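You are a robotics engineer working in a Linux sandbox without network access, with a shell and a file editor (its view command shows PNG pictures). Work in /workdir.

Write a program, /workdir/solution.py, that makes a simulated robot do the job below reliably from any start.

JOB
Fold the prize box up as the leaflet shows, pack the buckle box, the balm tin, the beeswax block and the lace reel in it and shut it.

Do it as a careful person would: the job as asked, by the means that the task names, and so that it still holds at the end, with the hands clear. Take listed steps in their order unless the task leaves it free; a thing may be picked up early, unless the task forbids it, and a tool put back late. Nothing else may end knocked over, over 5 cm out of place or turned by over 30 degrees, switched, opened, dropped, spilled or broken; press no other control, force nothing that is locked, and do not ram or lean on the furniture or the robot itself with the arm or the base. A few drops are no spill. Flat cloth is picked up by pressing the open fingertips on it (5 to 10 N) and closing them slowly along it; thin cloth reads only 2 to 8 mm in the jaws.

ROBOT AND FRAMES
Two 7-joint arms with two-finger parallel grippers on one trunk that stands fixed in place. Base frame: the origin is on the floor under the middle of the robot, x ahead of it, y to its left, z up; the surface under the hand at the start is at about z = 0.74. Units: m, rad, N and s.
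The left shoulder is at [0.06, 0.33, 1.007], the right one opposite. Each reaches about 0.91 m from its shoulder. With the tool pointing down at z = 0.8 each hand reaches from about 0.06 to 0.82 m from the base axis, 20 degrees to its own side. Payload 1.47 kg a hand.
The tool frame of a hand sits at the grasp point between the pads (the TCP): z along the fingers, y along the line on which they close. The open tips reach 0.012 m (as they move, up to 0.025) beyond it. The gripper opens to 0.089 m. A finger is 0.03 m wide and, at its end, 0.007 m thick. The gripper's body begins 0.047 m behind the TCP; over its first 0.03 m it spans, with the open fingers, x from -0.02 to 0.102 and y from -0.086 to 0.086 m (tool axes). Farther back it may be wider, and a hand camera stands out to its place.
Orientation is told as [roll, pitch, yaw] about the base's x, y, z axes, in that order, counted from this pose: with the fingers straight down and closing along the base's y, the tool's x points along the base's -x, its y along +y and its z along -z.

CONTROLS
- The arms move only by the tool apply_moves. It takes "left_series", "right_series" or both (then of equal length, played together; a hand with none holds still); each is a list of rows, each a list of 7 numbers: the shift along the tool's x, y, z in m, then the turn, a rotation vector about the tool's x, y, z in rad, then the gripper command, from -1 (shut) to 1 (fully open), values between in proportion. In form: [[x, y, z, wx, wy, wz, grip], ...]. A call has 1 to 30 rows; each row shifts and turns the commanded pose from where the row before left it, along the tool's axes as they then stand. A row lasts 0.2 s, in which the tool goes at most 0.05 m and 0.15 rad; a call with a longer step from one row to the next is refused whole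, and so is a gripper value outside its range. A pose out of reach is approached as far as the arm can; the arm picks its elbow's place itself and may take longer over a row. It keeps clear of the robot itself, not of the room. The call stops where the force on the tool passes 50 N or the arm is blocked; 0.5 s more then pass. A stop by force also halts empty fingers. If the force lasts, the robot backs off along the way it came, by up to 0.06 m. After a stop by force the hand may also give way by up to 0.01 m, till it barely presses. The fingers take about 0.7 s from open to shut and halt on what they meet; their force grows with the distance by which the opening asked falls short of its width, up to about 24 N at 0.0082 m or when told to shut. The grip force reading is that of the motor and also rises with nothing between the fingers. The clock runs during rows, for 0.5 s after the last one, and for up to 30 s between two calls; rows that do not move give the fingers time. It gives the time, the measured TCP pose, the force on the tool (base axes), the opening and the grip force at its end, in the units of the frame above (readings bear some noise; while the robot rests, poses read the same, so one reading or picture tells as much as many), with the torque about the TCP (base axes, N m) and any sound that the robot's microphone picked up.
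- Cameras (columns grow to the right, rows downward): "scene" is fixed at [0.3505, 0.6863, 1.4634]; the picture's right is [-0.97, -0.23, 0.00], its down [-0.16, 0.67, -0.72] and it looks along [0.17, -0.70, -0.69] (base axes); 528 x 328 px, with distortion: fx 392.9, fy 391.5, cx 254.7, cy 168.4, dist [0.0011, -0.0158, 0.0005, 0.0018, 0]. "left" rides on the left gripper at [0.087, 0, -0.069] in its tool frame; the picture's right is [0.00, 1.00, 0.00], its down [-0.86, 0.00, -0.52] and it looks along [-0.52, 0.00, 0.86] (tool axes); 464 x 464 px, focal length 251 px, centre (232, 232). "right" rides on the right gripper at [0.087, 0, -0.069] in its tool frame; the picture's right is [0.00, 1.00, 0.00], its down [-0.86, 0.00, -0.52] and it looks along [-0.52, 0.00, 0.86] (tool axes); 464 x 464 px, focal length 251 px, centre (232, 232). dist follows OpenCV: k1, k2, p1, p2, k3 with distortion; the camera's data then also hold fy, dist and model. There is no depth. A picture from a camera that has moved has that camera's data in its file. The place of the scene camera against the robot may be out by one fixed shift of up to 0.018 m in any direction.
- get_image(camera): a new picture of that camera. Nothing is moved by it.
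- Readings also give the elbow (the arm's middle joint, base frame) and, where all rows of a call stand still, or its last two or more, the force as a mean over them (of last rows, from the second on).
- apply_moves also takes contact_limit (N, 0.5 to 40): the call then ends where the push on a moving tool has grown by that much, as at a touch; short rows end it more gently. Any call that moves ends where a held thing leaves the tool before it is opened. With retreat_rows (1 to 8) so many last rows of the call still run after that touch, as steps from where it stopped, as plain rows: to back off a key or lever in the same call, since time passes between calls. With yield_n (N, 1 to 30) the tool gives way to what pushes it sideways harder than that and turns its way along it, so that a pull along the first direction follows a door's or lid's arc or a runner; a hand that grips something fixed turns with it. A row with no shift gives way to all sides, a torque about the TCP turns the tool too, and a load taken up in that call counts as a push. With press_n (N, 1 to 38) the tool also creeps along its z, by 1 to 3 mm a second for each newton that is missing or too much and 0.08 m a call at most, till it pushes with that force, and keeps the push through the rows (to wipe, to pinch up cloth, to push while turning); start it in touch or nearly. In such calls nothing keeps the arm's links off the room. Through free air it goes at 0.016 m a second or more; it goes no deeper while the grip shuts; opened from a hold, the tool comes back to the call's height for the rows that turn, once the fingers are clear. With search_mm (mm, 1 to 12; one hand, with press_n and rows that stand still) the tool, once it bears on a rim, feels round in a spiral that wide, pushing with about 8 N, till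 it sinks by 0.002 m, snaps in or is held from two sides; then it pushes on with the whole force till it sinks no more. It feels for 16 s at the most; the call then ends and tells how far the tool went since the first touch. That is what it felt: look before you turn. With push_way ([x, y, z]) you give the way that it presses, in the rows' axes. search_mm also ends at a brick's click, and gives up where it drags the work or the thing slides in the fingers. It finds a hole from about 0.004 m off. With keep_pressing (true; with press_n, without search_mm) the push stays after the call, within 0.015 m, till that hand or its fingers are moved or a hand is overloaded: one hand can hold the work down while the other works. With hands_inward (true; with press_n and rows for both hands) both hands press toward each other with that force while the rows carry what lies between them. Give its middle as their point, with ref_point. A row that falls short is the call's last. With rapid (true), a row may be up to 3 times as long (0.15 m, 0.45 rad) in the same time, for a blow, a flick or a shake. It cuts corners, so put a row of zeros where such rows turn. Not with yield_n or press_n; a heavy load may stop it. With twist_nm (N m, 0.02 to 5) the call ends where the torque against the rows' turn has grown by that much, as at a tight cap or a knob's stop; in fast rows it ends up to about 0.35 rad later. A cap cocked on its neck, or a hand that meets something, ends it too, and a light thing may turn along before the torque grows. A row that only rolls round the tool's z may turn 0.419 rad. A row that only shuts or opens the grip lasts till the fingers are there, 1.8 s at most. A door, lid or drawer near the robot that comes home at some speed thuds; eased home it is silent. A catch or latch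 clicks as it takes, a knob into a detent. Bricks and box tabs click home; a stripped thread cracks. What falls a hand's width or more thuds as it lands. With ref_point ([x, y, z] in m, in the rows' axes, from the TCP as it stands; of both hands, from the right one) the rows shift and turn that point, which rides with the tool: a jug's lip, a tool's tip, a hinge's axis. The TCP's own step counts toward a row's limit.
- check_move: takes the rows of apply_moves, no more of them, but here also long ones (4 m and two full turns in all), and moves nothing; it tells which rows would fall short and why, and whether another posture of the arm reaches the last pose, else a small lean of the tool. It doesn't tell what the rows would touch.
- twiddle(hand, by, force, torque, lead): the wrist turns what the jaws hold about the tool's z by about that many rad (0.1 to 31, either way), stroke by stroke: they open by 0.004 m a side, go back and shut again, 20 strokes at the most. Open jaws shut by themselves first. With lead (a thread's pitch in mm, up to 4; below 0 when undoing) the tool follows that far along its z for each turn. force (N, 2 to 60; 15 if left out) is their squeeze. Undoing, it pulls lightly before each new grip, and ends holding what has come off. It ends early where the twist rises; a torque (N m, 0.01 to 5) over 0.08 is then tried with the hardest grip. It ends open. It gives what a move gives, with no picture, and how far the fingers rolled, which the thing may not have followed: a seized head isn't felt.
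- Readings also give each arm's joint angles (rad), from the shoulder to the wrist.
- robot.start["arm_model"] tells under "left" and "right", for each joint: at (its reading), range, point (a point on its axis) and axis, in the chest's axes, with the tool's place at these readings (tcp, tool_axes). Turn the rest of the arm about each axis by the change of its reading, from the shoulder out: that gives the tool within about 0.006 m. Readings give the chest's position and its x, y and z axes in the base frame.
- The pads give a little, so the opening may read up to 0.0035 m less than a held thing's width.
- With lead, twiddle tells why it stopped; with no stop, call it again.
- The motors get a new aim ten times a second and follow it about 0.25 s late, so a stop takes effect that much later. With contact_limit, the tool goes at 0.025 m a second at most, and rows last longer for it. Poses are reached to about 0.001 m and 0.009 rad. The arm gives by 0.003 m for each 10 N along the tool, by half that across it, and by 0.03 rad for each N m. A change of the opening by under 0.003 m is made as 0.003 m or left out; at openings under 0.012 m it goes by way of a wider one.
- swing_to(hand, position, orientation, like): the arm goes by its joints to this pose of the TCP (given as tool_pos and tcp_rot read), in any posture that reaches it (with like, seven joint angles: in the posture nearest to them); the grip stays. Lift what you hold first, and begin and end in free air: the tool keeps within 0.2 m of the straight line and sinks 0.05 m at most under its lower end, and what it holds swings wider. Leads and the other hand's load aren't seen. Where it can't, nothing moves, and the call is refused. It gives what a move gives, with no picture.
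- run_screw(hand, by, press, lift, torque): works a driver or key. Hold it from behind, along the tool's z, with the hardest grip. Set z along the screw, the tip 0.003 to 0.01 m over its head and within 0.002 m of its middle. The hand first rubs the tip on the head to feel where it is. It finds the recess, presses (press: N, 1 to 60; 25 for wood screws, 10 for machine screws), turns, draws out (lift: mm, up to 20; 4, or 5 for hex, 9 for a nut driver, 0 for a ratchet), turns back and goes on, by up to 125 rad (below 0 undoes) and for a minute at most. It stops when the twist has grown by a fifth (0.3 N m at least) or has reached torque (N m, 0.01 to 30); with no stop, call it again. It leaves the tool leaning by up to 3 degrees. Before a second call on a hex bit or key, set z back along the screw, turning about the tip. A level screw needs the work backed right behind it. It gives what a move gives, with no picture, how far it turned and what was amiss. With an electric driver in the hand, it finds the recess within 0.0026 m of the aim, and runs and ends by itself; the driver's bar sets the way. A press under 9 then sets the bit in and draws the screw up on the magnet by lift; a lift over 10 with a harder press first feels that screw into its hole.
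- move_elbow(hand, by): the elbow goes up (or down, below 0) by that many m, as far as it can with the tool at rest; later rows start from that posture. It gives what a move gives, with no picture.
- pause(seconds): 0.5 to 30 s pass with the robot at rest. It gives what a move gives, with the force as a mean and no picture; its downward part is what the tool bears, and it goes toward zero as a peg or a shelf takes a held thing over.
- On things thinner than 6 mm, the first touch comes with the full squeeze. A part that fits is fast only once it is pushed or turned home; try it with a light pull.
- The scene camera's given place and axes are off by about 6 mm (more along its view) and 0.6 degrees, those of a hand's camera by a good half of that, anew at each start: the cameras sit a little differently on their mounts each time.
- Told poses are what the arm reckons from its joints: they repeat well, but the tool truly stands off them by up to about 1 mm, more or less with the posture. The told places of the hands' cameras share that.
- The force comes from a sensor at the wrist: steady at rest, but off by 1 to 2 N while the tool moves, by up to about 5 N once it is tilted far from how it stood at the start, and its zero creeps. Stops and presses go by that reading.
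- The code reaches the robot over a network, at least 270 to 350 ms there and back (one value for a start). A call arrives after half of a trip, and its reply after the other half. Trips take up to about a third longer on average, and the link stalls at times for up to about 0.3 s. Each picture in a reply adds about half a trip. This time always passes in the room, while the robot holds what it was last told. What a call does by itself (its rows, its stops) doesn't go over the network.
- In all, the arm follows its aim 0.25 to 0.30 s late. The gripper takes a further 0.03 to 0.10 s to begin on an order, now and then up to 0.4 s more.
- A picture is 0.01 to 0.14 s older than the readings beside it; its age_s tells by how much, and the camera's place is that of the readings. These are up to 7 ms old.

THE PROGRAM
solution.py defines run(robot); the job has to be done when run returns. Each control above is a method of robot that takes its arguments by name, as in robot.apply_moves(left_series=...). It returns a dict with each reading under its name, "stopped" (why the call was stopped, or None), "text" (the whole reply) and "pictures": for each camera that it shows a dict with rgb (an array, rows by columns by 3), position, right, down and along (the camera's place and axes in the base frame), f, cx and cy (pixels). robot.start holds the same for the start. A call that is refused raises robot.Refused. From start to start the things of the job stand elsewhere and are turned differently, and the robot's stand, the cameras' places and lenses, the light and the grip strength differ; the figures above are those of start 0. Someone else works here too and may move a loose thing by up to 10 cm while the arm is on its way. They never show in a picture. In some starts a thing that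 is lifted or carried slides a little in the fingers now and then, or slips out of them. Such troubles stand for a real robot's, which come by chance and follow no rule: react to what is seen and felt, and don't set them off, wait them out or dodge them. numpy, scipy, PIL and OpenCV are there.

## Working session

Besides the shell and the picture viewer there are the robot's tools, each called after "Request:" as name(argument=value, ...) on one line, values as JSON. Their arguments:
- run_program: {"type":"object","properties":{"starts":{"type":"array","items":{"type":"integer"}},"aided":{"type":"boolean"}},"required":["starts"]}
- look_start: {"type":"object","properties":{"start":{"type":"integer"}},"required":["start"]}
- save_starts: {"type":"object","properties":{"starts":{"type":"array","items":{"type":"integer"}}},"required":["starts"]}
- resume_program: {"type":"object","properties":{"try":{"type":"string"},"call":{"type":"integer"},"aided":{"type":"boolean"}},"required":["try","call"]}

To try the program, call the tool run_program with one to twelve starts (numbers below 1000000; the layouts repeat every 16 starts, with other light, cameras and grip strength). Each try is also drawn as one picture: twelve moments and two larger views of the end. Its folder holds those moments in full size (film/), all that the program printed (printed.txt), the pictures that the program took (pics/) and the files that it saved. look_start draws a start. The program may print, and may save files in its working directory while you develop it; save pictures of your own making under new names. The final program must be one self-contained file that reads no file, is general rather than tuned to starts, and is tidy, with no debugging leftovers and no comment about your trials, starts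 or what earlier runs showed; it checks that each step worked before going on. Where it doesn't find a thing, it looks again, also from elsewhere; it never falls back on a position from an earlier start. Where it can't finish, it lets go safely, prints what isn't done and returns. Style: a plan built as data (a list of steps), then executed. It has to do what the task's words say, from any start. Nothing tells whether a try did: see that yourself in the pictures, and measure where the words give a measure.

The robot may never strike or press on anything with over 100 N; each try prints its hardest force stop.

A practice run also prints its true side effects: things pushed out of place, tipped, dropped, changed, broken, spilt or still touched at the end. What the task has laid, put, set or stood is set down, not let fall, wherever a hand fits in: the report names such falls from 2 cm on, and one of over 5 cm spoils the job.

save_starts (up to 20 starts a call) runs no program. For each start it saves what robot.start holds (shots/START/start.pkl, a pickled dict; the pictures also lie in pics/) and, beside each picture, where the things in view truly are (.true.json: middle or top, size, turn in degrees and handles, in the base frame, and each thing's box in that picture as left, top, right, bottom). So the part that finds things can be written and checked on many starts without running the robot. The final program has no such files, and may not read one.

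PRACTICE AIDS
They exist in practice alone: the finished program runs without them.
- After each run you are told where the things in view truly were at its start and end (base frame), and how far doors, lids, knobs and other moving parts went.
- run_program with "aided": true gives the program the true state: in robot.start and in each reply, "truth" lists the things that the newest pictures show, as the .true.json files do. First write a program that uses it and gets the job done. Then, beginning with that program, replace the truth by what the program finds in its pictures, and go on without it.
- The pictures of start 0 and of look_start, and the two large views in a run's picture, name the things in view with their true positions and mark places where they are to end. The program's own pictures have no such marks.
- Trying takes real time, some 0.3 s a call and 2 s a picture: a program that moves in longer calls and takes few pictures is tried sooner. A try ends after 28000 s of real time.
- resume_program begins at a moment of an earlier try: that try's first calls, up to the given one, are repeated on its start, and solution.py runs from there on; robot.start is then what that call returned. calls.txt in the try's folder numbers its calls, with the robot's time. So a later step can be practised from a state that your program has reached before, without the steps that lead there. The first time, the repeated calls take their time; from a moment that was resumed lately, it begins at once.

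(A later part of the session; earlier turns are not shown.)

```bash
cd /workdir; cat > tab.py <<'E'
import json,glob,pickle,numpy as np
for s in range(16):
    T={}
    for f in glob.glob(f'shots/{s}/pics/*.true.json'):
        for t in json.load(open(f))['things']: T[t['name']]=t
    d=pickle.load(open(f'shots/{s}/start.pkl','rb'))
    b=T['prize box']; bd=T.get('small prize board',{}); print(s,'box',b['centre'],b['size'],b['yaw'],'board',bd.get('centre'),bd.get('yaw'), 'L',d['left_tool_pos'],'R',d['right_tool_pos'], 'cam',d['pictures']['scene']['position'])
    print('    ',[(k[:6],T[k]['centre'],T[k]['size'],T[k]['yaw']) for k in ['buckle box','balm tin','beeswax block','lace reel'] if k in T])
    if s in(1,2,9): print(sorted(T))
    if s==2:
        for k in sorted(T): print(T[k])
E
python3 tab.py
```

```text
0 box [0.533, -0.099, 0.741] [0.183, 0.153, 0.003] -129.0 board [0.512, 0.248, 0.746] 69.0 L [0.367, 0.2817, 1.084] R [0.3768, -0.1067, 1.0643] cam [0.3505 0.6863 1.4634]
     [('buckle', [0.447, 0.219, 0.762], [0.066, 0.046, 0.02], 69.0), ('balm t', [0.55, 0.18, 0.762], [0.052, 0.052, 0.02], 69.0), ('beeswa', [0.586, 0.273, 0.761], [0.06, 0.036, 0.019], 69.0), ('lace r', [0.483, 0.313, 0.762], [0.048, 0.048, 0.02], 69.0)]
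1 box [0.475, -0.101, 0.741] [0.183, 0.153, 0.003] -73.0 board None None L [0.3864, 0.2555, 1.073] R [0.4527, -0.0972, 0.979] cam [ 0.4363 -0.5856  1.4442]
     [('buckle', [0.593, 0.257, 0.762], [0.066, 0.046, 0.02], -73.0), ('balm t', [0.488, 0.224, 0.762], [0.052, 0.052, 0.02], -73.0), ('beeswa', [0.518, 0.129, 0.761], [0.06, 0.036, 0.019], -73.0), ('lace r', [0.623, 0.162, 0.762], [0.048, 0.048, 0.02], -73.0)]
['balm tin', 'beeswax block', 'buckle box', 'lace reel', 'prize box', 'prize box back wall', 'prize box front wall', 'prize box inner wall', 'prize box inside', 'prize box left back ear', 'prize box left front ear', 'prize box left side', 'prize box right back ear', 'prize box right front ear', 'prize box right side', 'prize box wall top']
2 box [0.481, -0.193, 0.741] [0.183, 0.153, 0.003] -109.0 board [0.5, 0.147, 0.746] 73.0 L [0.411, 0.212, 1.0826] R [0.4073, -0.2197, 1.0771] cam [ 0.4173 -0.8124  1.4472]
     [('buckle', [0.438, 0.113, 0.762], [0.066, 0.046, 0.02], 73.0), ('balm t', [0.543, 0.082, 0.762], [0.052, 0.052, 0.02], 73.0), ('beeswa', [0.572, 0.177, 0.761], [0.06, 0.036, 0.019], 73.0), ('lace r', [0.467, 0.209, 0.762], [0.048, 0.048, 0.02], 73.0)]
['balm tin', 'beeswax block', 'buckle box', 'lace reel', 'prize box', 'prize box back wall', 'prize box front wall', 'prize box inner wall', 'prize box inside', 'prize box left front ear', 'prize box left side', 'prize box right back ear', 'prize box right front ear', 'prize box right side', 'prize box wall top', 'small prize board']
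{'name': 'balm tin', 'centre': [0.543, 0.082, 0.762], 'size': [0.052, 0.052, 0.02], 'yaw': 73.0, 'tilt': 0, 'foot_top_z': [0.752, 0.772], 'box': [141, 208, 173, 238]}
{'name': 'beeswax block', 'centre': [0.572, 0.177, 0.761], 'size': [0.06, 0.036, 0.019], 'yaw': 73.0, 'tilt': 0, 'foot_top_z': [0.752, 0.771], 'box': [194, 223, 230, 251]}
{'name': 'buckle box', 'centre': [0.438, 0.113, 0.762], 'size': [0.066, 0.046, 0.02], 'yaw': 73.0, 'tilt': 0, 'foot_top_z': [0.752, 0.772], 'box': [143, 142, 192, 186]}
{'name': 'lace reel', 'centre': [0.467, 0.209, 0.762], 'size': [0.048, 0.048, 0.02], 'yaw': 73.0, 'tilt': 0, 'foot_top_z': [0.752, 0.772], 'box': [214, 166, 244, 199]}
{'name': 'prize box', 'centre': [0.481, -0.193, 0.741], 'size': [0.183, 0.153, 0.003], 'yaw': -109.0, 'tilt': 0, 'foot_top_z': [0.74, 0.743], 'box': [0, 146, 54, 237]}
{'name': 'prize box back wall', 'centre': [0.577, -0.226, 0.741], 'moves': 'turns', 'axis': [-0.33, -0.95, 0.0], 'pivot': [0.554, -0.218, 0.741], 'now': -0.0, 'shut_open': [90.0, 0.0], 'box': [0, 223, 54, 256]}
{'name': 'prize box front wall', 'centre': [0.386, -0.16, 0.741], 'moves': 'turns', 'axis': [0.33, 0.95, 0.0], 'pivot': [0.409, -0.168, 0.741], 'now': -0.0, 'shut_open': [90.0, 0.0], 'box': [0, 115, 53, 162]}
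{'name': 'prize box inner wall', 'centre': [0.333, -0.142, 0.741], 'handles': [[0.318, -0.137, 0.741]], 'moves': 'turns', 'axis': [0.33, 0.95, 0.0], 'pivot': [0.356, -0.15, 0.741], 'now': 0.0, 'shut_open': [90.0, 0.0], 'box': [0, 76, 49, 126]}
{'name': 'prize box inside', 'top': [0.483, -0.194, 0.743], 'size': [0.156, 0.116], 'yaw': -109.0}
{'name': 'prize box left front ear', 'centre': [0.422, -0.05, 0.741], 'handles': [[0.398, -0.052, 0.741]], 'moves': 'turns', 'axis': [0.33, 0.95, 0.0], 'pivot': [0.45, -0.059, 0.741], 'now': -0.0, 'shut_open': [90.0, 0.0], 'box': [52, 127, 83, 172]}
{'name': 'prize box left side', 'centre': [0.519, -0.084, 0.741], 'moves': 'turns', 'axis': [0.95, -0.33, 0.0], 'pivot': [0.511, -0.107, 0.741], 'now': 0.0, 'shut_open': [90.0, 0.0], 'box': [51, 163, 83, 243]}
{'name': 'prize box right back ear', 'centre': [0.539, -0.336, 0.741], 'handles': [[0.56, -0.339, 0.741]], 'moves': 'turns', 'axis': [-0.33, -0.95, 0.0], 'pivot': [0.512, -0.328, 0.741], 'now': 0.0, 'shut_open': [90.0, 0.0]}
{'name': 'prize box right front ear', 'centre': [0.347, -0.27, 0.741], 'handles': [[0.327, -0.258, 0.741]], 'moves': 'turns', 'axis': [0.33, 0.95, 0.0], 'pivot': [0.374, -0.28, 0.741], 'now': -0.0, 'shut_open': [90.0, 0.0]}
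{'name': 'prize box right side', 'centre': [0.443, -0.303, 0.741], 'moves': 'turns', 'axis': [-0.95, 0.33, 0.0], 'pivot': [0.452, -0.28, 0.741], 'now': 0.0, 'shut_open': [90.0, 0.0]}
{'name': 'prize box wall top', 'centre': [0.359, -0.151, 0.741], 'moves': 'turns', 'axis': [0.33, 0.95, 0.0], 'pivot': [0.363, -0.152, 0.741], 'now': -0.0, 'shut_open': [90.0, 0.0], 'box': [0, 111, 49, 130]}
{'name': 'small prize board', 'centre': [0.5, 0.147, 0.746], 'size': [0.2, 0.24, 0.012], 'yaw': 73.0, 'tilt': 0, 'foot_top_z': [0.74, 0.752], 'box': [128, 105, 273, 264]}
3 box [0.57, -0.238, 0.741] [0.183, 0.153, 0.003] -166.0 board None None L [0.4403, 0.6786, 1.0073] R [0.478, -0.1969, 0.9917] cam [ 0.4842 -0.8227  1.5341]
     [('buckle', [0.661, 0.116, 0.762], [0.066, 0.046, 0.02], -180.0), ('balm t', [0.661, 0.226, 0.762], [0.052, 0.052, 0.02], -180.0), ('beeswa', [0.561, 0.226, 0.761], [0.06, 0.036, 0.019], -180.0), ('lace r', [0.561, 0.116, 0.762], [0.048, 0.048, 0.02], -180.0)]
4 box [0.524, -0.051, 0.741] [0.183, 0.153, 0.003] -161.0 board [0.622, 0.333, 0.746] -39.0 L [0.4648, 0.4412, 0.9924] R [0.3902, -0.0318, 1.0532] cam [ 0.4552 -0.5512  1.5753]
     [('buckle', [0.614, 0.404, 0.762], [0.066, 0.046, 0.02], -39.0), ('balm t', [0.546, 0.318, 0.762], [0.052, 0.052, 0.02], -39.0), ('beeswa', [0.624, 0.255, 0.761], [0.06, 0.036, 0.019], -39.0), ('lace r', [0.693, 0.341, 0.762], [0.048, 0.048, 0.02], -39.0)]
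5 box [0.469, -0.156, 0.741] [0.183, 0.153, 0.003] -111.0 board None None L [0.3986, 0.235, 1.0725] R [0.4417, -0.1388, 1.0297] cam [ 0.2527 -1.0161  1.6297]
     [('buckle', [0.633, 0.221, 0.762], [0.066, 0.046, 0.02], -136.0), ('balm t', [0.556, 0.3, 0.762], [0.052, 0.052, 0.02], -136.0), ('beeswa', [0.484, 0.23, 0.761], [0.06, 0.036, 0.019], -136.0), ('lace r', [0.561, 0.152, 0.762], [0.048, 0.048, 0.02], -136.0)]
6 box [0.367, -0.328, 0.741] [0.183, 0.153, 0.003] -153.0 board [0.503, 0.042, 0.746] -118.0 L [0.4553, 0.0829, 0.9746] R [0.3915, -0.2468, 1.0763] cam [ 0.2194 -0.8902  1.4854]
     [('buckle', [0.571, 0.062, 0.762], [0.066, 0.046, 0.02], -118.0), ('balm t', [0.474, 0.115, 0.762], [0.052, 0.052, 0.02], -118.0), ('beeswa', [0.427, 0.027, 0.761], [0.06, 0.036, 0.019], -118.0), ('lace r', [0.524, -0.026, 0.762], [0.048, 0.048, 0.02], -118.0)]
7 box [0.453, -0.13, 0.741] [0.183, 0.153, 0.003] -95.0 board [0.651, 0.191, 0.746] -164.0 L [0.467, 0.266, 0.9915] R [0.4775, -0.1076, 1.0342] cam [ 0.0964 -0.8572  1.7294]
     [('buckle', [0.713, 0.156, 0.762], [0.066, 0.046, 0.02], -164.0), ('balm t', [0.683, 0.262, 0.762], [0.052, 0.052, 0.02], -164.0), ('beeswa', [0.587, 0.235, 0.761], [0.06, 0.036, 0.019], -164.0), ('lace r', [0.616, 0.129, 0.762], [0.048, 0.048, 0.02], -164.0)]
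8 box [0.566, -0.111, 0.741] [0.183, 0.153, 0.003] -171.0 board [0.647, 0.286, 0.746] -172.0 L [0.4698, 0.3649, 1.0005] R [0.4521, -0.0996, 0.9742] cam [ 0.5115 -0.7782  1.3549]
     [('buckle', [0.703, 0.243, 0.762], [0.066, 0.046, 0.02], -172.0), ('balm t', [0.688, 0.352, 0.762], [0.052, 0.052, 0.02], -172.0), ('beeswa', [0.589, 0.338, 0.761], [0.06, 0.036, 0.019], -172.0), ('lace r', [0.604, 0.229, 0.762], [0.048, 0.048, 0.02], -172.0)]
9 box [0.541, -0.157, 0.741] [0.183, 0.153, 0.003] 159.0 board None None L [0.3249, 0.6312, 0.9844] R [0.4358, -0.156, 1.0337] cam [0.3498 0.9274 1.4859]
     [('buckle', [0.742, 0.161, 0.762], [0.066, 0.046, 0.02], 126.0), ('balm t', [0.831, 0.226, 0.762], [0.052, 0.052, 0.02], 126.0), ('beeswa', [0.772, 0.307, 0.761], [0.06, 0.036, 0.019], 126.0), ('lace r', [0.683, 0.242, 0.762], [0.048, 0.048, 0.02], 126.0)]
['balm tin', 'beeswax block', 'buckle box', 'lace reel', 'prize box', 'prize box back wall', 'prize box front wall', 'prize box inner wall', 'prize box inside', 'prize box left side', 'prize box lid', 'prize box right back ear', 'prize box right front ear', 'prize box right lid wing', 'prize box right side', 'prize box wall top']
10 box [0.48, -0.256, 0.741] [0.183, 0.153, 0.003] -134.0 board [0.449, 0.091, 0.746] -96.0 L [0.4955, 0.1769, 0.9867] R [0.3786, -0.2661, 1.0836] cam [ 0.3273 -0.9278  1.4194]
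     [('buckle', [0.504, 0.136, 0.762], [0.066, 0.046, 0.02], -96.0), ('balm t', [0.394, 0.147, 0.762], [0.052, 0.052, 0.02], -96.0), ('beeswa', [0.384, 0.047, 0.761], [0.06, 0.036, 0.019], -96.0), ('lace r', [0.494, 0.036, 0.762], [0.048, 0.048, 0.02], -96.0)]
11 box [0.411, -0.125, 0.741] [0.183, 0.153, 0.003] -90.0 board [0.481, 0.18, 0.746] -147.0 L [0.3968, 0.2389, 1.0528] R [0.4825, -0.1078, 1.0] cam [ 0.1254 -0.7269  1.3615]
     [('buckle', [0.55, 0.165, 0.762], [0.066, 0.046, 0.02], -147.0), ('balm t', [0.491, 0.258, 0.762], [0.052, 0.052, 0.02], -147.0), ('beeswa', [0.406, 0.204, 0.761], [0.06, 0.036, 0.019], -147.0), ('lace r', [0.466, 0.111, 0.762], [0.048, 0.048, 0.02], -147.0)]
12 box [0.41, -0.2, 0.741] [0.183, 0.153, 0.003] -68.0 board [0.617, 0.139, 0.746] 95.0 L [0.4365, 0.1532, 1.0142] R [0.4259, -0.1808, 1.0291] cam [ 0.3109 -0.6391  1.5399]
     [('buckle', [0.571, 0.085, 0.762], [0.066, 0.046, 0.02], 95.0), ('balm t', [0.681, 0.094, 0.762], [0.052, 0.052, 0.02], 95.0), ('beeswa', [0.673, 0.194, 0.761], [0.06, 0.036, 0.019], 95.0), ('lace r', [0.563, 0.185, 0.762], [0.048, 0.048, 0.02], 95.0)]
13 box [0.493, -0.141, 0.741] [0.183, 0.153, 0.003] -109.0 board None None L [0.4733, 0.2636, 1.0251] R [0.5698, -0.1945, 0.9831] cam [0.1684 0.0861 2.0953]
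     [('buckle', [0.765, 0.209, 0.762], [0.066, 0.046, 0.02], -105.0), ('balm t', [0.659, 0.237, 0.762], [0.052, 0.052, 0.02], -105.0), ('beeswa', [0.633, 0.141, 0.761], [0.06, 0.036, 0.019], -105.0), ('lace r', [0.739, 0.112, 0.762], [0.048, 0.048, 0.02], -105.0)]
14 box [0.599, -0.128, 0.741] [0.183, 0.153, 0.003] 136.0 board None None L [0.3926, 0.2456, 1.0773] R [0.4429, -0.1337, 1.0603] cam [ 0.3474 -0.7484  1.3827]
     [('buckle', [0.624, 0.174, 0.762], [0.066, 0.046, 0.02], 47.0), ('balm t', [0.705, 0.1, 0.762], [0.052, 0.052, 0.02], 47.0), ('beeswa', [0.773, 0.173, 0.761], [0.06, 0.036, 0.019], 47.0), ('lace r', [0.692, 0.248, 0.762], [0.048, 0.048, 0.02], 47.0)]
15 box [0.459, -0.035, 0.741] [0.183, 0.153, 0.003] -147.0 board None None L [0.4367, 0.469, 0.9992] R [0.4602, -0.0462, 0.9741] cam [-0.0656  0.6017  1.3818]
     [('buckle', [0.631, 0.281, 0.762], [0.066, 0.046, 0.02], -144.0), ('balm t', [0.566, 0.37, 0.762], [0.052, 0.052, 0.02], -144.0), ('beeswa', [0.485, 0.311, 0.761], [0.06, 0.036, 0.019], -144.0), ('lace r', [0.55, 0.222, 0.762], [0.048, 0.048, 0.02], -144.0)]
```

```bash
cd /workdir; cat > top.py <<'E'
import pickle,numpy as np,cv2
def proj(cam,P):
    d=P-cam['position']; x=d@cam['right']; y=d@cam['down']; z=d@cam['along']
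    z=np.where(z<1e-3,1e-3,z)
    x=x/z;y=y/z
    if 'dist' in cam:
        k1,k2,p1,p2,k3=cam['dist']; r2=x*x+y*y; s=1+k1*r2+k2*r2*r2+k3*r2**3
        x,y=x*s+2*p1*x*y+p2*(r2+2*x*x), y*s+p1*(r2+2*y*y)+2*p2*x*y
    return np.stack([cam['f']*x+cam['cx'],cam.get('fy',cam['f'])*y+cam['cy']],-1)
def top(cam,res=0.003,z=0.742):
    xs=np.arange(1.1,0.1,-res); ys=np.arange(0.6,-0.7,-res)
    X,Y=np.meshgrid(xs,ys,indexing='ij'); P=np.stack([X,Y,0*X+z],-1)
    uv=proj(cam,P).astype(np.float32)
    return cv2.remap(cam['rgb'],uv[...,0],uv[...,1],cv2.INTER_LINEAR)
if __name__=='__main__':
  ims=[]
  for s in range(16):
    d=pickle.load(open(f'shots/{s}/start.pkl','rb'))
    im=top(d['pictures']['scene'],0.003); 
    for x in np.arange(0.2,1.1,0.2): cv2.line(im,(0,int((1.1-x)/0.003)),(10,int((1.1-x)/0.003)),(0,255,0))
    cv2.putText(im,str(s),(5,20),0,0.7,(0,255,0),2);ims.append(im)
  W=np.vstack([np.hstack(ims[i*4:i*4+4]) for i in range(4)])
  cv2.imwrite('v/all.png',W[...,::-1])
E
python3 top.py
```

```text
(no output)
```

View /workdir/v/all.png

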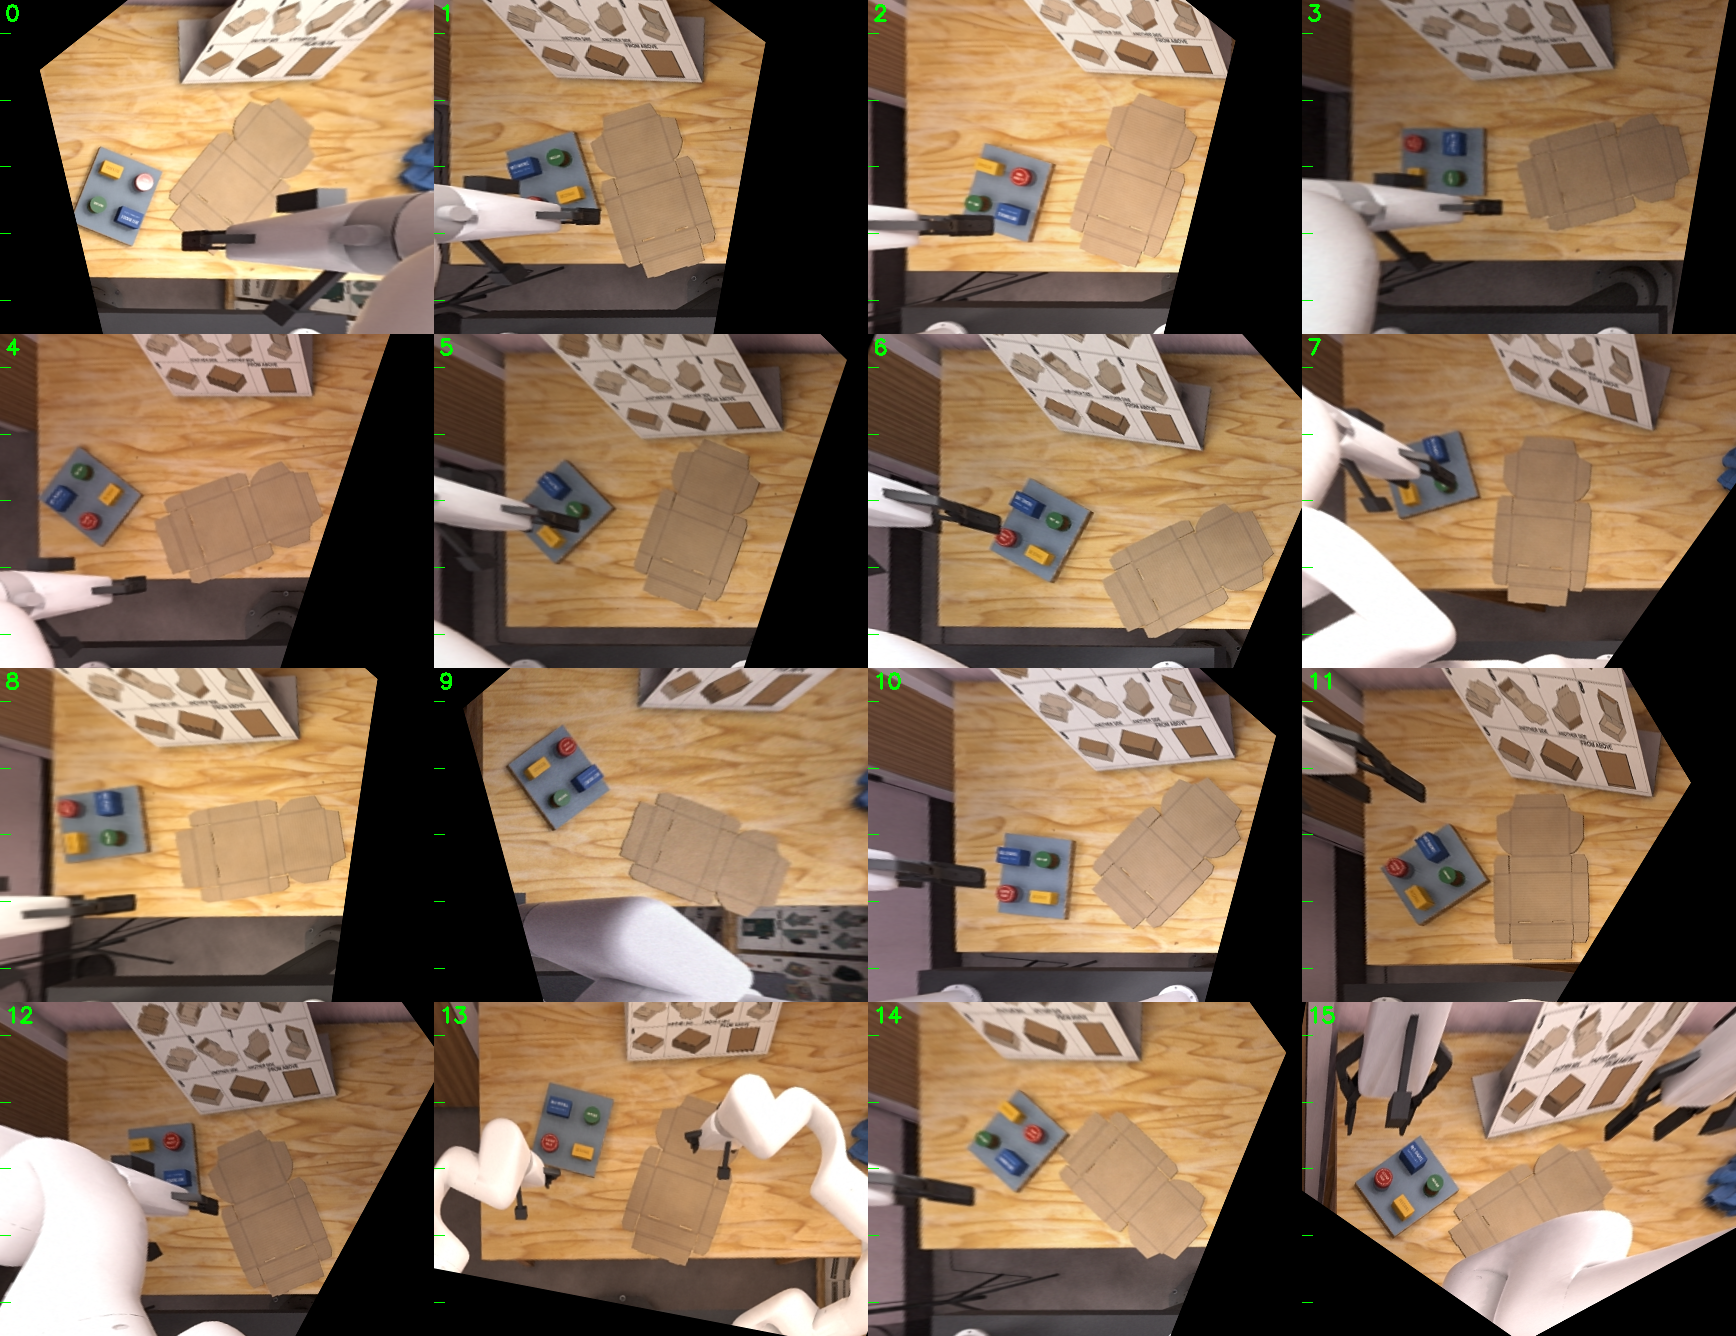

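```bash
cd /workdir; cat > lib0.py <<'E'
import numpy as np, cv2, pickle
from scipy.spatial.transform import Rotation as Rot
R0=np.diag([-1.,1.,-1.])
def rpy2R(r): return Rot.from_euler('xyz',r).as_matrix()@R0
def R2rpy(R): return Rot.from_matrix(R@R0).as_euler('xyz')
def rv(v): return Rot.from_rotvec(v).as_matrix()
def Rz(a): return rv([0,0,a])
def Ry(a): return rv([0,a,0])
def Rx(a): return rv([a,0,0])
D=np.radians
class Bot:
    def __init__(s,robot):
        s.r=robot; s.last=robot.start; s.p={}; s.R={}; s.g={}
        for h in('left','right'): s.sync(h); s.g[h]=float(np.clip(s.last[h+'_width']/0.0887*2-1,-1,1))
    def sync(s,h):
        s.p[h]=np.array(s.last[h+'_tool_pos']); s.R[h]=rpy2R(s.last[h+'_tcp_rot'])
    def rows(s,h,wps,v=0.045,w=0.14):
        p,R,g=s.p[h],s.R[h],s.g[h]; out=[]
        for wp in wps:
            p1=np.array(wp[0],float) if wp[0] is not None else p; R1=wp[1] if wp[1] is not None else R; g1=wp[2] if len(wp)>2 and wp[2] is not None else g
            r=Rot.from_matrix(R.T@R1).as_rotvec()
            n=max(1,int(np.ceil(max(np.linalg.norm(p1-p)/v,np.linalg.norm(r)/w))))
            for i in range(n):
                Ri=R@rv(r*i/n); out.append([*(Ri.T@(p1-p)/n),*(r/n),g1])
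            p,R,g=p1,R1,g1
        return [[float(x) for x in r] for r in out],p,R,g
    def go(s,h,wps,v=0.045,w=0.14,**kw):
        rows,p,R,g=s.rows(h,wps,v,w)
        for i in range(0,len(rows),30):
            s.last=s.r.apply_moves(**{h+'_series':rows[i:i+30]},**kw)
            if s.last['stopped']: break
        s.g[h]=g
        e=np.array(s.last[h+'_tool_pos'])-p
        print(h,'t',s.last['clock'],'err',np.round(e*1000,1),'rot',np.round(np.degrees(Rot.from_matrix(R.T@rpy2R(s.last[h+'_tcp_rot'])).magnitude()),1),'F',s.last[h+'_ft_force'],'w',s.last[h+'_width'],s.last['stopped'])
        if s.last['stopped'] or np.linalg.norm(e)>0.01: s.sync(h)
        else: s.p[h],s.R[h]=p,R
        return s.last
    def pic(s,c): 
        r=s.r.get_image(camera=c); return r['pictures'][c]
E
cat > e1.py <<'E'
def run(robot):
    b=Bot(robot)
    print(robot.start['truth'])
    b.go('left',[((0.35,0.40,1.08),R0)])
    print(b.last['text']); print(b.last.keys(), b.last['pictures'].keys())
    # leaflet
    for y,z,x in [(-0.14,1.02,0.72),(-0.05,0.98,0.80),(-0.23,0.98,0.80),(-0.05,0.88,0.76),(-0.23,0.88,0.76)]:
        b.go('right',[((x,y,z),Ry(D(-30))@R0)])
        b.pic('right')
    b.go('right',[((0.6,-0.1,1.0),Ry(D(30))@R0)])
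    b.pic('right')
    for c in [(0.46,-0.04),(0.6,-0.15),(0.68,-0.22)]:
        b.go('right',[((c[0],c[1],0.86),Rz(D(-39))@Ry(D(30))@R0)])
        b.pic('right')
    b.pic('scene')
E
cat lib0.py e1.py > solution.py
```

```text
(no output)
```

Request:
run_program(starts=[0], aided=true)

```text
start 0: the program ran to its end; ended at 27 s after 20 calls; force stops 0; side effects: none; picture: runs/002_start0/film.png
truly, at the start (base frame, m): prize box middle [0.533, -0.099, 0.741], turned -129.0 degrees; buckle box middle [0.447, 0.219, 0.762], turned 69.0 degrees; prize box inside top [0.534, -0.101, 0.743], turned -129.0 degrees; balm tin middle [0.55, 0.18, 0.762], turned 69.0 degrees; beeswax block middle [0.586, 0.273, 0.761], turned 69.0 degrees; lace reel middle [0.483, 0.313, 0.762], turned 69.0 degrees; prize box right front ear middle [0.38, -0.125, 0.741], turned to -0.0 degrees (shut 90.0, open 0.0); prize box wall top middle [0.433, -0.018, 0.741], turned to -0.0 degrees (shut 90.0, open 0.0); prize box front wall middle [0.454, -0.035, 0.741], turned to -0.0 degrees (shut 90.0, open 0.0); prize box inner wall middle [0.411, 0.0, 0.741], turned to -0.0 degrees (shut 90.0, open 0.0); prize box right side middle [0.459, -0.189, 0.741], turned to 0.0 degrees (shut 90.0, open 0.0); small prize board middle [0.512, 0.248, 0.746], turned 69.0 degrees; prize box right back ear middle [0.537, -0.253, 0.741], turned to 0.0 degrees (shut 90.0, open 0.0); prize box left front ear middle [0.527, 0.055, 0.741], turned to -0.0 degrees (shut 90.0, open 0.0); prize box back wall middle [0.611, -0.164, 0.741], turned to -0.0 degrees (shut 90.0, open 0.0); prize box left side middle [0.606, -0.01, 0.741], turned to 0.0 degrees (shut 90.0, open 0.0)
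truly, at the end (base frame, m): prize box middle [0.533, -0.099, 0.741], turned -129.0 degrees; buckle box middle [0.447, 0.219, 0.762], turned 69.0 degrees; prize box inside top [0.534, -0.101, 0.743], turned -129.0 degrees; balm tin middle [0.55, 0.18, 0.762], turned 69.0 degrees; beeswax block middle [0.586, 0.273, 0.761], turned 69.0 degrees; lace reel middle [0.483, 0.313, 0.762], turned 69.0 degrees; prize box lid middle [0.686, -0.224, 0.741], turned to 0.0 degrees (shut 90.0, open 0.0); prize box back wall middle [0.611, -0.164, 0.741], turned to -0.0 degrees (shut 90.0, open 0.0); prize box lid flap middle [0.756, -0.282, 0.741], turned to 0.0 degrees (shut 90.0, open 0.0); prize box right lid wing middle [0.621, -0.308, 0.741], turned to 0.0 degrees (shut 90.0, open 0.0); prize box left lid wing middle [0.755, -0.144, 0.741], turned to 0.0 degrees (shut 90.0, open 0.0); prize box right back ear middle [0.537, -0.253, 0.741], turned to 0.0 degrees (shut 90.0, open 0.0); prize box left back ear middle [0.684, -0.073, 0.741], turned to 0.0 degrees (shut 90.0, open 0.0); prize box right side middle [0.459, -0.189, 0.741], turned to 0.0 degrees (shut 90.0, open 0.0); prize box left side middle [0.606, -0.01, 0.741], turned to 0.0 degrees (shut 90.0, open 0.0); box leaflet middle [0.959, -0.149, 0.873], turned -87.0 degrees
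truly, parts that move: prize box right front ear turns from 90 (shut) to 0 (open) degrees: -0 at the start, -0 to -0 on the way, -0 at the end; prize box wall top turns from 90 (shut) to 0 (open) degrees: -0 at the start, -0 to -0 on the way, -0 at the end; prize box front wall turns from 90 (shut) to 0 (open) degrees: -0 at the start, -0 to -0 on the way, -0 at the end; prize box inner wall turns from 90 (shut) to 0 (open) degrees: -0 at the start, -0 to -0 on the way, -0 at the end; prize box right side turns from 90 (shut) to 0 (open) degrees: 0 at the start, 0 to 0 on the way, 0 at the end; prize box right back ear turns from 90 (shut) to 0 (open) degrees: 0 at the start, 0 to 0 on the way, 0 at the end; prize box left front ear turns from 90 (shut) to 0 (open) degrees: -0 at the start, -0 to -0 on the way, -0 at the end; prize box back wall turns from 90 (shut) to 0 (open) degrees: -0 at the start, -0 to -0 on the way, -0 at the end
entre': [0.527, 0.055, 0.741], 'handles': [[0.503, 0.062, 0.741]], 'moves': 'turns', 'axis': [0.63, 0.77, 0.0], 'pivot': [0.55, 0.037, 0.741], 'now': -0.0, 'shut_open': [90.0, 0.0]}, {'name': 'prize box back wall', 'centre': [0.611, -0.164, 0.741], 'moves': 'turns', 'axis': [-0.63, -0.77, 0.0], 'pivot': [0.592, -0.148, 0.741], 'now': -0.0, 'shut_open': [90.0, 0.0]}, {'name': 'prize box left side', 'centre': [0.606, -0.01, 0.741], 'moves': 'turns', 'axis': [0.77, -0.63, 0.0], 'pivot': [0.591, -0.029, 0.741], 'now': 0.0, 'shut_open': [90.0, 0.0]}]
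left t 2.1 err [ 0.1 -1.   0.6] rot 0.2 F [0.4, -0.4, -0.2] w 0.0887 None
clock: 2.1
left_tool_pos: [0.3501, 0.399, 1.0806]
left_tcp_rot: [-0.002, -0.002, 0.0]
left_ft_force: [0.4, -0.4, -0.2]
left_moment: [0.06, 0.06, -0.01]
left_width: 0.0887
left_grasp_force: 0.1
left_joint angles: [0.805, -0.862, -0.639, 2.229, -0.471, 1.653, -2.829]
left_elbow: [-0.053, 0.4919, 1.2301]
right_tool_pos: [0.3768, -0.1067, 1.0642]
right_tcp_rot: [0.0, 0.0, 0.0]
right_ft_force: [0.0, -0.1, 0.0]
right_moment: [0.01, 0.0, 0.0]
right_width: 0.0887
right_grasp_force: 0.1
right_joint angles: [0.84, -0.318, -0.19, 2.079, -0.061, 1.375, -2.471]
right_elbow: [0.0389, -0.3681, 1.301]
left joints allow a turn about the tool's z of: [1.222, -6.283]
chest position: [-0.0002, -0.0001, 1.0069]
chest axes: [[1.0, 0.0, 0.0], [0.0, 1.0, 0.0], [0.0, 0.0, 1.0]]
dict_keys(['stopped', 'text', 'clock', 'left_tool_pos', 'left_tcp_rot', 'left_ft_force', 'left_moment', 'left_width', 'left_grasp_force', 'left_joint angles', 'left_elbow', 'right_tool_pos', 'right_tcp_rot', 'right_ft_force', 'right_moment', 'right_width', 'right_grasp_force', 'right_joint angles', 'right_elbow', "left joints allow a turn about the tool's z of", 'chest position', 'chest axes', 'truth', 'pictures']) dict_keys([])
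right t 4.9 err [ 0.  -0.8 -0.4] rot 0.3 F [1.1, 1.2, -0.5] w 0.0887 None
right t 6.8 err [-0.1 -0.8  2.3] rot 0.2 F [1.1, 0.6, 0.1] w 0.0887 None
right t 9.1 err [-0.7 -0.5 -0.3] rot 0.1 F [1.2, 0.8, 0.1] w 0.0887 None
right t 12.2 err [ 0.3 -1.3  0.8] rot 0.2 F [1.1, 1.4, -0.8] w 0.0887 None
right t 15.1 err [-0.1  1.4 -0.1] rot 0.2 F [0.9, 0.9, -0.4] w 0.0887 None
right t 18.0 err [ 31.1 -24.  -23. ] rot 11.7 F [-0.4, -0.9, 0.2] w 0.0887 None
right t 20.6 err [-0.5 -0.8  0.3] rot 0.3 F [0.0, -1.3, 0.7] w 0.0887 None
right t 23.5 err [-0.7 -0.3  0.3] rot 0.3 F [-0.1, -1.2, 0.6] w 0.0887 None
right t 25.7 err [-5.3  1.3  0. ] rot 0.4 F [-0.4, -1.4, 0.4] w 0.0887 None
```

```bash
cd /workdir; ls -R runs/002_start0; cat runs/002_start0/calls.txt | cut -c1-200; cat > mont.py <<'E'
import sys,cv2,numpy as np
def mont(files,cols,scale=1.0,out='v/m.png',rot=False,label=True):
    ims=[]
    for f in files:
        im=cv2.imread(f) if isinstance(f,str) else f
        if rot: im=im[::-1,::-1].copy()
        im=cv2.resize(im,None,fx=scale,fy=scale,interpolation=cv2.INTER_CUBIC)
        if label and isinstance(f,str): cv2.putText(im,f.split('/')[-1][:-4],(5,18),0,0.6,(0,255,0),2)
        ims.append(im)
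    H=max(i.shape[0] for i in ims);W=max(i.shape[1] for i in ims)
    rows=(len(ims)+cols-1)//cols
    O=np.zeros((H*rows,W*cols,3),np.uint8)
    for k,i in enumerate(ims): O[(k//cols)*H:(k//cols)*H+i.shape[0],(k%cols)*W:(k%cols)*W+i.shape[1]]=i
    cv2.imwrite(out,O)
if __name__=='__main__':
    cols=int(sys.argv[1]); sc=float(sys.argv[2]); rot=sys.argv[3]=='r'
    mont(sys.argv[4:],cols,sc,rot=rot)
E
python3 mont.py 2 1.7 r $(ls runs/002_start0/pics/*right.png | sed -n 3,6p)
```

```text
runs/002_start0:
calls.txt
film
film.png
pics
printed.txt
solution.py

runs/002_start0/film:
00_0s.png
01_5s.png
02_5s.png
03_12s.png
04_12s.png
05_18s.png
06_18s.png
07_24s.png
08_24s.png
09_26s.png
10_26s.png
11_27s.png

runs/002_start0/pics:
000_left.json
000_left.png
000_right.json
000_right.png
000_scene.json
000_scene.png
003_right.json
003_right.png
006_right.json
006_right.png
008_right.json
008_right.png
011_right.json
011_right.png
013_right.json
013_right.png
016_right.json
016_right.png
018_right.json
018_right.png
021_right.json
021_right.png
023_right.json
023_right.png
024_scene.json
024_scene.png
1 2.1 s apply_moves
2 4.9 s apply_moves
3 5.2 s get_image
4 6.8 s apply_moves
5 7.1 s get_image
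6 9.1 s apply_moves
7 9.3 s get_image
8 12.2 s apply_moves
9 12.4 s get_image
10 15.1 s apply_moves
11 15.4 s get_image
12 18.0 s apply_moves
13 18.3 s get_image
14 20.6 s apply_moves
15 20.9 s get_image
16 23.5 s apply_moves
17 23.8 s get_image
18 25.7 s apply_moves
19 26.0 s get_image
20 26.5 s get_image
```

View /workdir/v/m.png

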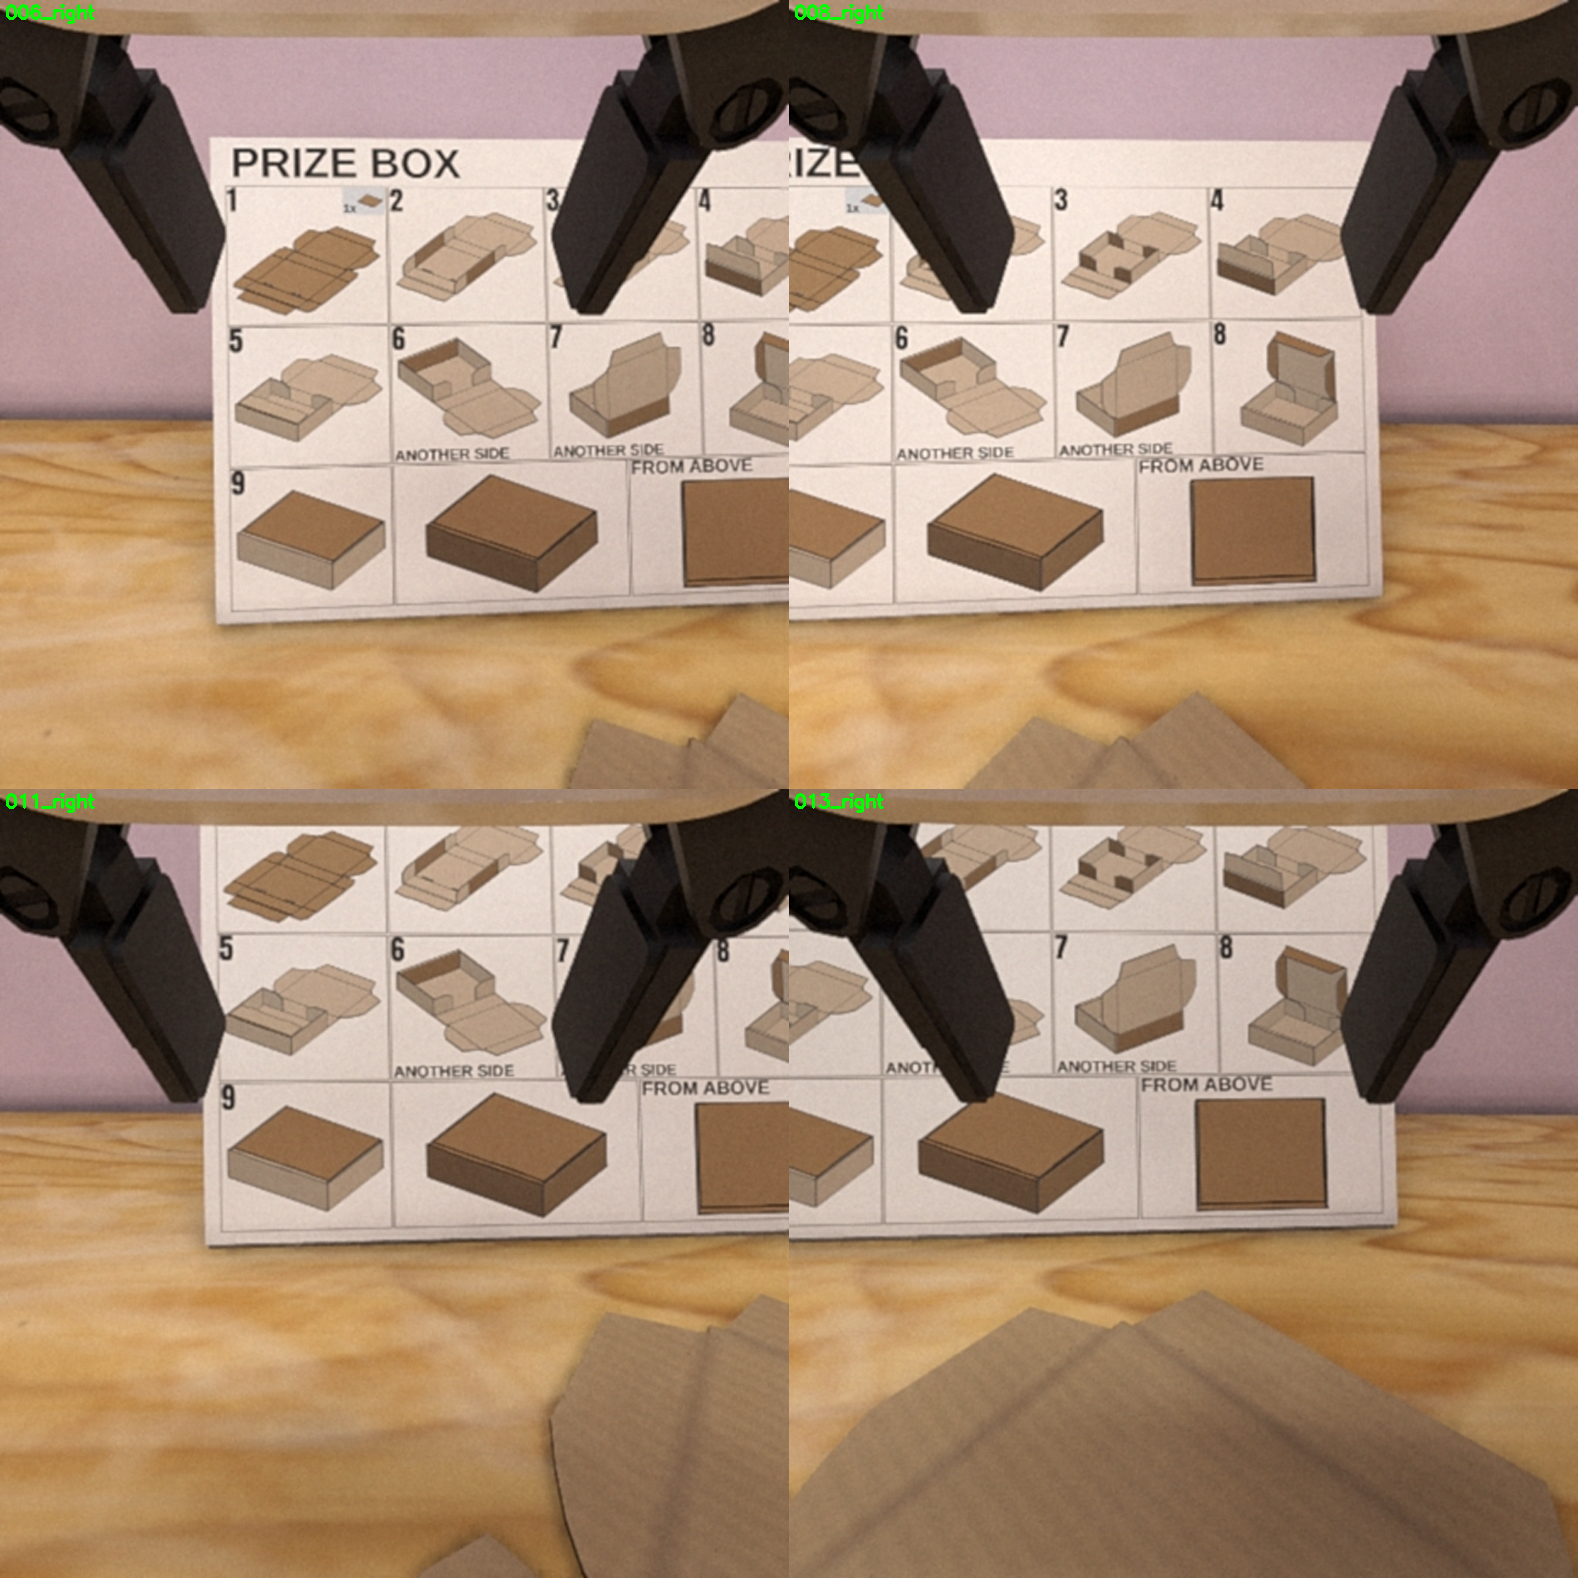

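```bash
cd /workdir; python3 mont.py 2 1.7 r $(ls runs/002_start0/pics/*right.png | sed -n 7,10p); python3 -c "
import cv2
im=cv2.imread('runs/002_start0/pics/008_right.png')[::-1,::-1]
im2=cv2.imread('runs/002_start0/pics/006_right.png')[::-1,::-1]
import numpy as np
a=im[105:355,60:350]; b=im2[105:355,130:330]
cv2.imwrite('v/leaf.png',cv2.resize(np.hstack([b,a]),None,fx=3.6,fy=3.6,interpolation=cv2.INTER_LANCZOS4))
"
```

```text
(no output)
```

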